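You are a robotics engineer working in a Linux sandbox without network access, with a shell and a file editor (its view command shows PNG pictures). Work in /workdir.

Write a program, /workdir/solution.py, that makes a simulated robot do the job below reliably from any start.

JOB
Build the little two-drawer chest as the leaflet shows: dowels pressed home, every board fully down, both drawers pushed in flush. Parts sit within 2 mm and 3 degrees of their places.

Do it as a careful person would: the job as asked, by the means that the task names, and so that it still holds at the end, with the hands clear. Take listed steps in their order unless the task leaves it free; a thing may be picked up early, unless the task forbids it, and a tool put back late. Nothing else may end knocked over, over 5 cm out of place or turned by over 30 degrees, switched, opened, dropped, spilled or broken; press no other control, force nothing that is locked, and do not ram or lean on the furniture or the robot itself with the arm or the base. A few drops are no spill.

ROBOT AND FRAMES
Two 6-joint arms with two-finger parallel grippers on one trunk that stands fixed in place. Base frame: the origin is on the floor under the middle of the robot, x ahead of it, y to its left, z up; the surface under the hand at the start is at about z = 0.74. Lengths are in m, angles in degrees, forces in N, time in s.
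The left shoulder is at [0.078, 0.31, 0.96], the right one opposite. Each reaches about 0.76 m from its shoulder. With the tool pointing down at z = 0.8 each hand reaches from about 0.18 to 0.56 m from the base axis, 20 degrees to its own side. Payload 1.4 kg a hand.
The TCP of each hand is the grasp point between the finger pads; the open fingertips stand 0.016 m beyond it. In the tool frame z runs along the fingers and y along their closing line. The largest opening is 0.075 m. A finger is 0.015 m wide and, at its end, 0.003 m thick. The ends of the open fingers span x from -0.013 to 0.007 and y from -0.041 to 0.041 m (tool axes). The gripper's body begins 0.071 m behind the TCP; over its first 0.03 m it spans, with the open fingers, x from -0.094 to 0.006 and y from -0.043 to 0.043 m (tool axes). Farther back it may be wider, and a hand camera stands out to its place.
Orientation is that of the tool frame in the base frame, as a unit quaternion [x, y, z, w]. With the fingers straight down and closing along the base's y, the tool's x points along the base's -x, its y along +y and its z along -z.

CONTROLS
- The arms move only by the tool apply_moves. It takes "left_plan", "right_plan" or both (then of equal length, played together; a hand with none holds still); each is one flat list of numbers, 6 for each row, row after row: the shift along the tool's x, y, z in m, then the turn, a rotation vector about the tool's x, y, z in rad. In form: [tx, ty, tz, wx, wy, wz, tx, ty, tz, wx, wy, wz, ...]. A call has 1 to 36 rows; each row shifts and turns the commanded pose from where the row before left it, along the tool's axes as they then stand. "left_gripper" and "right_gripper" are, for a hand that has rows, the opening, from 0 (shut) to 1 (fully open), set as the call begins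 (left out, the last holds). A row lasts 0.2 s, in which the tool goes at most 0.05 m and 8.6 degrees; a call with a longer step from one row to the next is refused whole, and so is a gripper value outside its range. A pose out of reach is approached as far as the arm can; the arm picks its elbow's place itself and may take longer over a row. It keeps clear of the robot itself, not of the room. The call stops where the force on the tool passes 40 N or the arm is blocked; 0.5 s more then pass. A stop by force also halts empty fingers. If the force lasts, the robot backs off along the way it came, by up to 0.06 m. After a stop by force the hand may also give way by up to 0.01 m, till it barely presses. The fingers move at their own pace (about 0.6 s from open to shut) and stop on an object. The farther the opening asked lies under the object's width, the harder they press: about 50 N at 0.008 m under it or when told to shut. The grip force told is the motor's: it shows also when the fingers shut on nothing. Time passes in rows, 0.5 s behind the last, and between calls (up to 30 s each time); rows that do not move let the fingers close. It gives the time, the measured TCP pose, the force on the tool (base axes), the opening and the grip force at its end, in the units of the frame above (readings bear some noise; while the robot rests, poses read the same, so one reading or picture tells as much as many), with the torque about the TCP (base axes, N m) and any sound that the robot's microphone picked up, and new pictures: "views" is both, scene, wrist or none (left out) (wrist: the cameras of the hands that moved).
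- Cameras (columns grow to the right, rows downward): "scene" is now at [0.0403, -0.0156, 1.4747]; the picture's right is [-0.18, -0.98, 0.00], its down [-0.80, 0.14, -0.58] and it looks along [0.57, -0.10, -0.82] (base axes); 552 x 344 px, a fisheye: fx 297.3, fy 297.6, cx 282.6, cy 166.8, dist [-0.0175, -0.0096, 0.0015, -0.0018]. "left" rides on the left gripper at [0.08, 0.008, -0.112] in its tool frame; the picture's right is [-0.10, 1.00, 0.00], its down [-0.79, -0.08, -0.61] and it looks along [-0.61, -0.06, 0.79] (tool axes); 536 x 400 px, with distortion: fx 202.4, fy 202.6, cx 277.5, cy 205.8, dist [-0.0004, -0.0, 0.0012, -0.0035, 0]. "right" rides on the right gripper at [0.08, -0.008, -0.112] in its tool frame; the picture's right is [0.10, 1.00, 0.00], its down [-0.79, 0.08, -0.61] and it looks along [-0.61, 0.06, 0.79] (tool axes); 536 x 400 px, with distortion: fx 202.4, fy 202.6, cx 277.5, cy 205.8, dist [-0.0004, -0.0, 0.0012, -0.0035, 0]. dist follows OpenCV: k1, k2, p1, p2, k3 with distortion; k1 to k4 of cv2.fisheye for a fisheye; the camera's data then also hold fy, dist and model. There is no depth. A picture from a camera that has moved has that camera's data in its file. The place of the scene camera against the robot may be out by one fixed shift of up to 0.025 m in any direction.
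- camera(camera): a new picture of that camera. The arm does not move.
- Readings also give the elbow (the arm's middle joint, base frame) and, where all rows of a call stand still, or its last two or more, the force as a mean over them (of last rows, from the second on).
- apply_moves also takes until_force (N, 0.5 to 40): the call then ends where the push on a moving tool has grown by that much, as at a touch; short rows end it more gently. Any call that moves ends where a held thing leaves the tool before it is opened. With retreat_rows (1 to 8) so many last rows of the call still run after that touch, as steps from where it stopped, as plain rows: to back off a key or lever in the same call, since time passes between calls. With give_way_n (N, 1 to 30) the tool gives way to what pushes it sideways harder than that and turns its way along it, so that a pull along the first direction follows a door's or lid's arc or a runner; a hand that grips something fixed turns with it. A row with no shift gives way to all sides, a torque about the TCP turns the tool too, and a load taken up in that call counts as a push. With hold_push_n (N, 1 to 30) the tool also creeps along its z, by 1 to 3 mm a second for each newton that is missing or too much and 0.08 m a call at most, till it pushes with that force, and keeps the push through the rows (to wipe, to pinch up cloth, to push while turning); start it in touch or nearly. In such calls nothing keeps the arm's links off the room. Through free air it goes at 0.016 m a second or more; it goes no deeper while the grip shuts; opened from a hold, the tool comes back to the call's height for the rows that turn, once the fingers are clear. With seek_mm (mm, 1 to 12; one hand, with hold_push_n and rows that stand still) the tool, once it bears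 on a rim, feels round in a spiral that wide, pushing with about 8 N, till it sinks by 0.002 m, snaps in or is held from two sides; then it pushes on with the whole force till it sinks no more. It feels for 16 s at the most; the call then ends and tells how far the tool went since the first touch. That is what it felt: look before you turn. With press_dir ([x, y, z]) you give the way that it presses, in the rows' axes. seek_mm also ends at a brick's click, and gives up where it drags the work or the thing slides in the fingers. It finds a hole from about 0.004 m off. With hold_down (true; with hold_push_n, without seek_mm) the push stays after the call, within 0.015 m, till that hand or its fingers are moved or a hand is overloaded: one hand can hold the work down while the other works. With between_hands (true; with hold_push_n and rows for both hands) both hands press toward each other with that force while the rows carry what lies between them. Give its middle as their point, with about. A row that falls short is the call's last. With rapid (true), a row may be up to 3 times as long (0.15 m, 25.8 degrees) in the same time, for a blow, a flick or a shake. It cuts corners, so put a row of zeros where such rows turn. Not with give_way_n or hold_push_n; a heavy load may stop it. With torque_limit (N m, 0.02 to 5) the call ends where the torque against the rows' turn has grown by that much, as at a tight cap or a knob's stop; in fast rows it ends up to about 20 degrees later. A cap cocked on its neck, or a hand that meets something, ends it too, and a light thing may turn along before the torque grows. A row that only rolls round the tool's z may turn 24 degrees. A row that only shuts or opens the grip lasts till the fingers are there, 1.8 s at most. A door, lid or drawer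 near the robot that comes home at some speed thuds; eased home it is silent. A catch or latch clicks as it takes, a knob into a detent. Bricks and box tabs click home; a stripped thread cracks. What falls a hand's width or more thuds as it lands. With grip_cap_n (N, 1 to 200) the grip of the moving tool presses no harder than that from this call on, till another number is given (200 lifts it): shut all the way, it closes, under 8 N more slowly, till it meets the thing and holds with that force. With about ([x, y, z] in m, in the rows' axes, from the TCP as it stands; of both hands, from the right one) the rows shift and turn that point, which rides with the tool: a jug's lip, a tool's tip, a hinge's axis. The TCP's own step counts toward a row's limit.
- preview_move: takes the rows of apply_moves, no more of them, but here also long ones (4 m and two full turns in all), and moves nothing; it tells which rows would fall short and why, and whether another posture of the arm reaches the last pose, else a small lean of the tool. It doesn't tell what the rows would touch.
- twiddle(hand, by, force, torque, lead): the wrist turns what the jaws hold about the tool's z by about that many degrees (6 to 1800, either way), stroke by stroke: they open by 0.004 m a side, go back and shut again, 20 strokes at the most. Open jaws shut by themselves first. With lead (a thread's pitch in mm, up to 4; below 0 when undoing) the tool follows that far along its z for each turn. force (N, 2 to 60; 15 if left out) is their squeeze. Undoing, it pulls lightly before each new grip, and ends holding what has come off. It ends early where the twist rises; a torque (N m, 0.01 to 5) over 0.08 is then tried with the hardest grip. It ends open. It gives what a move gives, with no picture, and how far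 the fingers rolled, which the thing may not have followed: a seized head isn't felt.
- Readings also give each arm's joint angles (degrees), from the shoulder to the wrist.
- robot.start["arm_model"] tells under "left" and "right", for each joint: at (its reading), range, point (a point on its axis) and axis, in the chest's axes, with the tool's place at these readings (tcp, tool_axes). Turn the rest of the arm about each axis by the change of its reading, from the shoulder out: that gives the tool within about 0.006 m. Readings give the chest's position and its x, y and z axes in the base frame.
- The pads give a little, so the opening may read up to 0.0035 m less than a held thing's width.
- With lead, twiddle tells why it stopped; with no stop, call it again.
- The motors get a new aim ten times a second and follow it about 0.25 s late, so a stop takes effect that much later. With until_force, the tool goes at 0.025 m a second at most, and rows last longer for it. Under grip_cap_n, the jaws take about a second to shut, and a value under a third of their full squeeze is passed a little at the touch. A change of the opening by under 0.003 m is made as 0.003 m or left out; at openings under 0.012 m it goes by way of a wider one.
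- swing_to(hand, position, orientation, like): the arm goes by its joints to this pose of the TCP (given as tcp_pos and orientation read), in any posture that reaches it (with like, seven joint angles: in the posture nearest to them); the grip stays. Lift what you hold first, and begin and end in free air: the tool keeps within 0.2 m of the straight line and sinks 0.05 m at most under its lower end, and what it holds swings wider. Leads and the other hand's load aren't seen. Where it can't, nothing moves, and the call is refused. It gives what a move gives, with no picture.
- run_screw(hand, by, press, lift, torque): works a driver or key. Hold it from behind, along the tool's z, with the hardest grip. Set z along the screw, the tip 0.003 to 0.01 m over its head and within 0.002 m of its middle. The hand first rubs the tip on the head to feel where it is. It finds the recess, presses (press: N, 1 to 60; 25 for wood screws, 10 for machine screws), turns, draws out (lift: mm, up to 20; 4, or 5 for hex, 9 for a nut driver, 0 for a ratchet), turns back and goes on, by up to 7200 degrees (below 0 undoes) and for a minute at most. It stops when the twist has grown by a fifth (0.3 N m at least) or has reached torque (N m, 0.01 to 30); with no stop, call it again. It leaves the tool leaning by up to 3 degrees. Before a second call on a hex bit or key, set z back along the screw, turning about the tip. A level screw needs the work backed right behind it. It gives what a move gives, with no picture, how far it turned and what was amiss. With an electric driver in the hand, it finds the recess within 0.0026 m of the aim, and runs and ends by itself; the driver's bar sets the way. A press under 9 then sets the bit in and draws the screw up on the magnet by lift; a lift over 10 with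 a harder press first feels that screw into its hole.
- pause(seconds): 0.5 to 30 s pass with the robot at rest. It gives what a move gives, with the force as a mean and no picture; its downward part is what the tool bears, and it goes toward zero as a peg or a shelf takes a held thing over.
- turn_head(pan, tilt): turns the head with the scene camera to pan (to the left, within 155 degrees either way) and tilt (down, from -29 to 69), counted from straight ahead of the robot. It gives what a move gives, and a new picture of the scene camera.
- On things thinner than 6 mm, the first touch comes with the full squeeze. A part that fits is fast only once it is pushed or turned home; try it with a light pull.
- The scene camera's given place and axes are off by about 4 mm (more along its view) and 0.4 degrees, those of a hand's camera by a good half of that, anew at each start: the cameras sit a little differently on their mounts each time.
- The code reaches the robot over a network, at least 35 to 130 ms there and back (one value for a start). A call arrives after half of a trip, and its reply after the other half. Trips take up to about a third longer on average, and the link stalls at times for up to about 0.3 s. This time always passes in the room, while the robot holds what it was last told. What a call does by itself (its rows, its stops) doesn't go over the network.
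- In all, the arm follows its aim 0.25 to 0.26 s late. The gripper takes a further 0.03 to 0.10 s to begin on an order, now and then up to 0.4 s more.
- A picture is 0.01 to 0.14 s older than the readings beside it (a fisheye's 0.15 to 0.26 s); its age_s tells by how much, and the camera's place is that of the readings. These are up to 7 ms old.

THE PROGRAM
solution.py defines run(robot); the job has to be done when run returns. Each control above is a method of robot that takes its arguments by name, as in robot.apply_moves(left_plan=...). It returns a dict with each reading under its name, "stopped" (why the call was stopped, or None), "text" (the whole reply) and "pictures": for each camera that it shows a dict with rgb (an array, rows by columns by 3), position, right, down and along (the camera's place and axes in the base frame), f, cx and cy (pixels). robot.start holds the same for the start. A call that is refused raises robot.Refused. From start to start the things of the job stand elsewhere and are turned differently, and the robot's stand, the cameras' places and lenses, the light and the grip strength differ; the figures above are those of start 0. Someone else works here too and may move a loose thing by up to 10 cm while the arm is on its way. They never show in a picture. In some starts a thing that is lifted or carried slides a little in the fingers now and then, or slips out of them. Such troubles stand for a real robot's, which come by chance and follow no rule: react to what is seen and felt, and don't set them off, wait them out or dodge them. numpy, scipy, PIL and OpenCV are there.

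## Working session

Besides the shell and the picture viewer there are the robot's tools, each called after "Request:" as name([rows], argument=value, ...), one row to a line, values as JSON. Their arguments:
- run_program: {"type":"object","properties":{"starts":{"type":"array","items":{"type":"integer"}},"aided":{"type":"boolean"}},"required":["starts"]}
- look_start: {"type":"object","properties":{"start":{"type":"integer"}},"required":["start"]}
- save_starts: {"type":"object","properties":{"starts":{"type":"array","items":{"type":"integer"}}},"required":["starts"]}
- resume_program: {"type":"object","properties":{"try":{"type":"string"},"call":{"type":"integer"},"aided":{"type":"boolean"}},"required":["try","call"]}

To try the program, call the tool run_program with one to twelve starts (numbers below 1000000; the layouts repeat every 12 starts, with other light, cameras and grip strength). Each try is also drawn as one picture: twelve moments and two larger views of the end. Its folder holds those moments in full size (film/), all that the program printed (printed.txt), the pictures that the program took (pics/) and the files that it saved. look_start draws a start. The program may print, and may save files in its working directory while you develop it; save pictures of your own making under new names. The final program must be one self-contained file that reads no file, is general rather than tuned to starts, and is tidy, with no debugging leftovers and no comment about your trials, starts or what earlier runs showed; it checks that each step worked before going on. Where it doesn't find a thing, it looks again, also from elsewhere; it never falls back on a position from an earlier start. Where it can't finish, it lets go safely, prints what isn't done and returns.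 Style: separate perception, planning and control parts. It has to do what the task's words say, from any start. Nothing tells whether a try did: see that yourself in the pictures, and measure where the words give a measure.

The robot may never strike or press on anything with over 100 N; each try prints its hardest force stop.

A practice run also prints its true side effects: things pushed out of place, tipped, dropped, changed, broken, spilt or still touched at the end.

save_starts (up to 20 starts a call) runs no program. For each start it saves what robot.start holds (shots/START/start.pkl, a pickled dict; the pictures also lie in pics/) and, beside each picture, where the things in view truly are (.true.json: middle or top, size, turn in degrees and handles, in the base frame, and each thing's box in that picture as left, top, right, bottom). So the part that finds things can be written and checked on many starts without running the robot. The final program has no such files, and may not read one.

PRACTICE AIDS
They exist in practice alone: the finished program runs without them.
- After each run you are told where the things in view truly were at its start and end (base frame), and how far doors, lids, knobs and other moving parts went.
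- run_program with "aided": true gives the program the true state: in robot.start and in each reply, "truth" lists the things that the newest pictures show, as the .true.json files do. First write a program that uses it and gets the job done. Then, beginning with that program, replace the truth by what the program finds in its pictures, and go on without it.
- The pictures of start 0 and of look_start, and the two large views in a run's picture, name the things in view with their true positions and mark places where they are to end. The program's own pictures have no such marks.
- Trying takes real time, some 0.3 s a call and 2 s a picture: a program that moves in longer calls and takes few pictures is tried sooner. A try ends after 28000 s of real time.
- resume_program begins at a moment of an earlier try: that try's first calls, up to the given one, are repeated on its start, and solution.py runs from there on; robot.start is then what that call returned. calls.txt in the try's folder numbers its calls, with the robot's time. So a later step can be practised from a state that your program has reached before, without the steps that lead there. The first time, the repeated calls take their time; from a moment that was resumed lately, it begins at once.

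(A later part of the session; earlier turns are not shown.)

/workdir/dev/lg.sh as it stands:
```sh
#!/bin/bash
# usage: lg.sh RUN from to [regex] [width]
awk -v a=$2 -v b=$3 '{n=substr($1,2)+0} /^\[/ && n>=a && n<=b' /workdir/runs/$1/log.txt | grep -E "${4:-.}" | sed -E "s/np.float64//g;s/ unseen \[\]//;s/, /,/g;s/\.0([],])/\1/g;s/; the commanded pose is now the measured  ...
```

```bash
cd /workdir; dev/lg.sh 027_start72 1 2000 '== (pick|nudge|move_aside|take|set_down)|^[0-9]+ dowels' 230 | head -20; grep -h move_aside -A2 /tmp/mock*/log.txt | cut -c1-200; cat dev/mock2.py; grep -c . /tmp/mock*/log.txt; ls /tmp/lay.pkl
```

```text
70 == pick [138.6,-201.5,4.5] [139,-201,4] right -0.6 False known 6 empty 6
92 == pick [173.3,-201.2,4.2] [173,-202,4] right -1.4 True known 5 empty 6
116 == pick [-130.6,-93.7,44.1] [-130,-93,44] left -0.2 False known 6 empty 6
174 == pick [121.8,-205.7,4.5] [123,-200,4] right -0.9 True known 5 empty 5
199 == pick [-131.9,-88.1,44.6] [-131,-84,44] left -0.2 False known 5 empty 5
202 == pick [0.2,-147.3,4.4] [0,-147,4] right -2.2 True known 5 empty 5
223 == pick [-131.2,-57.5,44.1] [-133,-57,44] right -0.2 False known 5 empty 5
272 == pick [-132.7,-84.3,44.7] [-70,-123,44] left -0.2 False known 4 empty 4
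274 == pick [-69.9,-122.5,45.3] [-70,-123,44] left -0.7 False known 4 empty 4
353 == move_aside drawer ([-134.3,-279.1,0.4],[0,-0.1,0.3])
353 == take drawer ([-134.3,-279.1,0.4],[0,-0.1,0.3]) ([-85,-280,36],0,0) right -1.1 [52.5,-52.6,59.1] [ 0.47  0.   -0.88]
362 == set_down drawer ([-188.7,200.9,0],[0,0,45.3])
374 == pick [-75.4,-201.1,4.1] [-26,-156,4] right -2.1 True known 3 empty 3
377 == move_aside top ([-100.9,-0.1,25.7],[0.1,-0.1,0.2])
377 == take top ([-100.9,-0.1,25.7],[0.1,-0.1,0.2]) ([-100,0,45],0,0) left -0.2 [61.5,3.3,35.7] [ 0.   -0.21 -0.98]
390 == set_down top ([-130,0,25],[0,0,-12])
399 == pick [-26,-155,4.4] [-26,-156,4] right -1.2 True known 3 empty 3
403 == pick [-26,-155,4.4] [-26,-156,4] right -0.8 True known 3 empty 3
405 == pick [-75.4,-201.1,4.1] [-76,-201,4] right -1.9 True known 3 empty 3
409 == pick [-26,-155,4.4] [-26,-156,4] right -0.9 True known 3 empty 3
[372 602s] == move_aside top ([-100.0, 0.0, 25.0], [0.0, 0.0, 0.0])
[372 602s] == take top ([-100.0, 0.0, 25.0], [0.0, 0.0, 0.0]) (None,) left -0.2 [61.5, 3.3, 35.7] [ 0.   -0.21 -0.98]
[378 612s] settle l [-1.4, -0.5, 2.3]
--
[359 560s] == move_aside drawer ([-134.5, -280.0, 0.0], [0.0, 0.0, 0.0])
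[359 560s] == take drawer ([-134.5, -280.0, 0.0], [0.0, 0.0, 0.0]) (None,) right -0.2 [4.0, -3.3, 70.7] [ 0.    0.21 -0.98]
[365 573s] settle r [-1.2, 0.8, 1.5]
--
[444 694s] == move_aside top ([-100.0, 0.0, 25.0], [0.0, 0.0, 0.0])
[444 694s] == take top ([-100.0, 0.0, 25.0], [0.0, 0.0, 0.0]) (None,) left -0.2 [61.5, 3.3, 35.7] [ 0.   -0.21 -0.98]
[450 705s] settle l [-1.2, -0.8, 2.1]
--
[344 538s] == move_aside top ([-100.0, 0.0, 25.0], [0.0, 0.0, 0.0])
[344 538s] == take top ([-100.0, 0.0, 25.0], [0.0, 0.0, 0.0]) (None,) left -0.2 [61.5, 3.3, 35.7] [ 0.   -0.21 -0.98]
[351 556s] settle l [-0.5, 0.6, 2.6]
--
[391 635s] == move_aside top ([-100.0, 0.0, 25.0], [0.0, 0.0, 0.0])
[391 635s] == take top ([-100.0, 0.0, 25.0], [0.0, 0.0, 0.0]) (None,) left -0.2 [61.5, 3.3, 35.7] [ 0.   -0.21 -0.98]
[398 653s] settle l [-0.5, 0.6, 2.6]
--
[490 780s] == move_aside top ([-100.0, 0.0, 25.0], [0.0, 0.0, 0.0])
[490 780s] == take top ([-100.0, 0.0, 25.0], [0.0, 0.0, 0.0]) (None,) left -0.2 [61.5, 3.3, 35.7] [ 0.   -0.21 -0.98]
[495 796s] settle l [-0.6, 0.2, 2.3]
--
[437 716s] == move_aside top ([-100.0, 0.0, 25.0], [0.0, 0.0, 0.0])
[437 716s] == take top ([-100.0, 0.0, 25.0], [0.0, 0.0, 0.0]) (None,) left -0.2 [61.5, 3.3, 35.7] [ 0.   -0.21 -0.98]
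[443 727s] settle l [-1.0, -1.1, 1.9]
--
[554 880s] == move_aside top ([-100.0, 0.0, 25.0], [0.0, 0.0, 0.0])
[554 880s] == pick [-77.8, -151.8, 4.0] None right -4.9 True known 1 empty 1
[560 893s] settle r [0.1, -1.3, 0.7]
--
[349 550s] == move_aside drawer ([-136.4, -279.0, 0.0], [0.0, 0.0, -0.0])
[349 550s] == take drawer ([-136.4, -279.0, 0.0], [0.0, 0.0, -0.0]) (None,) left -0.7 [116.2, 5.5, 60.0] [ 0.   -0.34 -0.94]
[355 560s] settle l [-1.6, -0.2, 2.8]
--
[595 934s] == move_aside top ([-100.0, 0.0, 25.0], [0.0, 0.0, 0.0])
[595 934s] == take top ([-100.0, 0.0, 25.0], [0.0, 0.0, 0.0]) (None,) left -0.2 [61.5, 3.3, 35.7] [ 0.   -0.21 -0.98]
[601 945s] settle l [-1.1, -1.0, 1.9]
--
[451 720s] == move_aside top ([-100.0, 0.0, 25.0], [0.0, 0.0, 0.0])
[451 720s] == pick [-130.5, -89.0, 44.0] None right -0.2 False known 2 empty 2
[457 733s] settle r [0.5, -1.1, 2.1]
--
[529 839s] == move_aside top ([-100.0, 0.0, 25.0], [0.0, 0.0, 0.0])
[529 839s] == take top ([-100.0, 0.0, 25.0], [0.0, 0.0, 0.0]) (None,) left -0.2 [61.5, 3.3, 35.7] [ 0.   -0.21 -0.98]
[535 849s] settle l [-1.2, -0.8, 2.1]

def dbg_route(pl,hand,goal,opening):
    pl.last=(hand,pl.arms[hand].q,goal,opening)
wrap(Planner,'route',before=dbg_route)
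_ti=trouble_init
def trouble_init(self,*a):
    _ti(self,*a)
    if 'free way' in a[0]:
        pl=sys._getframe(1).f_locals['self']; f=sys._getframe(1).f_locals
        say('route',f['hand'],(f['start']/DEG).round(),(f['goal']/DEG).round(),'least',f['ends'],mm(pl.cal.tool(f['hand'],f['goal'])[:3,3]),[mm(f['space'].clearance(pl.cal.tool(f['hand'],np.array([q]+u[3])),f['opening'])) for q,u in zip((f['start'],f['goal']),f['ups'])])
/tmp/mock0/log.txt:346
/tmp/mock1/log.txt:366
/tmp/mock10/log.txt:344
/tmp/mock11/log.txt:386
/tmp/mock2/log.txt:229
/tmp/mock3/log.txt:350
/tmp/mock4/log.txt:394
/tmp/mock5/log.txt:352
/tmp/mock6/log.txt:367
/tmp/mock7/log.txt:385
/tmp/mock8/log.txt:352
/tmp/mock9/log.txt:361
/tmp/lay.pkl
```

```bash
cd /workdir; grep -H 'nudge' /tmp/mock*/log.txt | cut -c1-150; dev/lg.sh 027_start76 1 700 '== (pick|nudge)' 150;  dev/lg.sh 027_start82 830 850 '.' 170
```

```text
/tmp/mock0/log.txt:[502 810s] == nudge [322.7, -141.2, -5.0] None right -9.1 known 1 empty 1
/tmp/mock1/log.txt:[549 868s] == nudge [284.1, -80.9, -5.0] None right -2.2 known 1 empty 1
/tmp/mock1/log.txt:[560 895s] == nudge [271.6, -59.2, -5.0] None right -2.2 known 1 empty 1
/tmp/mock1/log.txt:[570 911s] == nudge [258.5, -38.0, -5.0] None right -2.0 known 1 empty 1
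/tmp/mock11/log.txt:[507 830s] == nudge [330.8, -77.2, -5.0] None right -10.2 known 1 empty 1
/tmp/mock11/log.txt:[517 849s] == nudge [317.5, -56.0, -5.0] None right -8.9 known 1 empty 1
/tmp/mock11/log.txt:[527 864s] == nudge [303.4, -35.4, -5.0] None right -7.7 known 1 empty 1
/tmp/mock11/log.txt:[537 881s] == nudge [288.5, -15.3, -5.0] None left -4.4 known 1 empty 1
/tmp/mock11/log.txt:[548 908s] == nudge [280.8, -39.1, -5.0] None left -5.2 known 1 empty 1
/tmp/mock11/log.txt:[558 924s] == nudge [272.9, -62.8, -5.0] None right -5.2 known 1 empty 1
/tmp/mock2/log.txt:[410 647s] == nudge [278.1, -177.1, -5.0] None right -2.1 known 1 empty 2
/tmp/mock2/log.txt:[417 665s] == nudge [265.3, -155.6, -5.0] None right -2.2 known 1 empty 2
/tmp/mock4/log.txt:[491 803s] == nudge [286.3, -146.5, -5.0] None right -4.0 known 2 empty 2
/tmp/mock4/log.txt:[512 838s] == nudge [278.7, -122.7, -5.0] None right -4.6 known 2 empty 2
/tmp/mock4/log.txt:[522 854s] == nudge [271.0, -98.9, -5.0] None left -5.3 known 2 empty 2
55 == pick [-103.1,-209.3,3.7] [-101.7,-210.3,4] left -0.5 True known 6 empty 6
70 == pick [-130.1,-87.7,44.1] [-129.6,-89.8,44] right -0.2 False known 6 empty 6
116 == pick [-10.2,-69.9,3.7] [-10.2,-70.8,4] left -1.3 True known 5 empty 5
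134 == pick [-131.7,-89,44] [-129.6,-90.8,44] right -0.2 False known 5 empty 5
191 == pick [-67.3,-207.5,3.9] [43,0.2,21] left -1.9 True known 4 empty 4
212 == pick [-130.9,-88.8,44] [-130.6,-90.7,44] right -0.2 False known 4 empty 4
256 == pick [191.9,-269.4,-2.7] [181.7,-250.2,4] right -1.6 True known 3 empty 3
258 == pick [195.1,-251.7,-3.6] [181.7,-250.2,4] right -0.9 True known 3 empty 3
283 == pick [-134.7,-95.8,43.5] [-134.7,-98.7,44] right -0.2 False known 3 empty 3
334 == pick [-29.1,-154.3,4.3] [43,0.2,21] left -3.2 True known 2 empty 2
349 == pick [-132.8,-87.3,44.2] [-132.6,-89.7,44] right -0.2 False known 2 empty 2
403 == nudge [273.4,-148.5,-3.9] [276.5,-146.8,-5] right -3.8 known 1 empty 1
411 == nudge [273.5,-148.9,-1.8] [276.5,-146.8,-5] right -3.7 known 1 empty 1
423 == pick [46.3,-124.8,24] [44.8,-127.8,21] left -0.2 False known 4 empty 1
433 == nudge [268.2,-144.8,-3.6] [270.5,-144.7,-5] right -3.4 known 1 empty 1
446 == pick [259.8,-123.5,-3.9] [259.9,-122.6,-5] left -3.3 True known 1 empty 1
453 == nudge [256,-123.3,-3.4] [259.9,-122.6,-5] right -3.4 known 1 empty 1
475 == pick [245.1,-103.2,-3.5] [249.3,-102.4,-5] left -2.5 True known 1 empty 1
566 == pick [139.6,-132.1,23.5] [132.7,-130.3,32] left -0.4 True known 1 empty 1
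582 == pick [-125.4,-84.3,44] [-124.5,-85.8,44] right -0.2 False known 1 empty 1
832 look l [(122,136)]
833 settle l [0.7,-1.3,-0.7]
834 settle l [0.5,-0.3,-1.2]
835 look l [(109,115)]
837 fingers l 0.0 28.4 tip [-39.3,185,7.3]
839 look r [(149,174)]
839 settle r [-0.9,1.6,1]
841 settle r [-0,-0.7,-0.5]
842 look r [(103,142)]
844 fingers r 0.0 29.9 tip [-52.3,-178.2,2.7]
846   ! {'stopped': 'row 9 (right hand): the force on the tool passed its limit at 42 N (the readings are from after the stop)'}
846 TROUBLE row 9 (right hand): the force on the tool passed its limit at 42 N (the readings are from after the stop)
850 fingers l 39.0 39.2 tip [-41.7,185.5,7.8]
```

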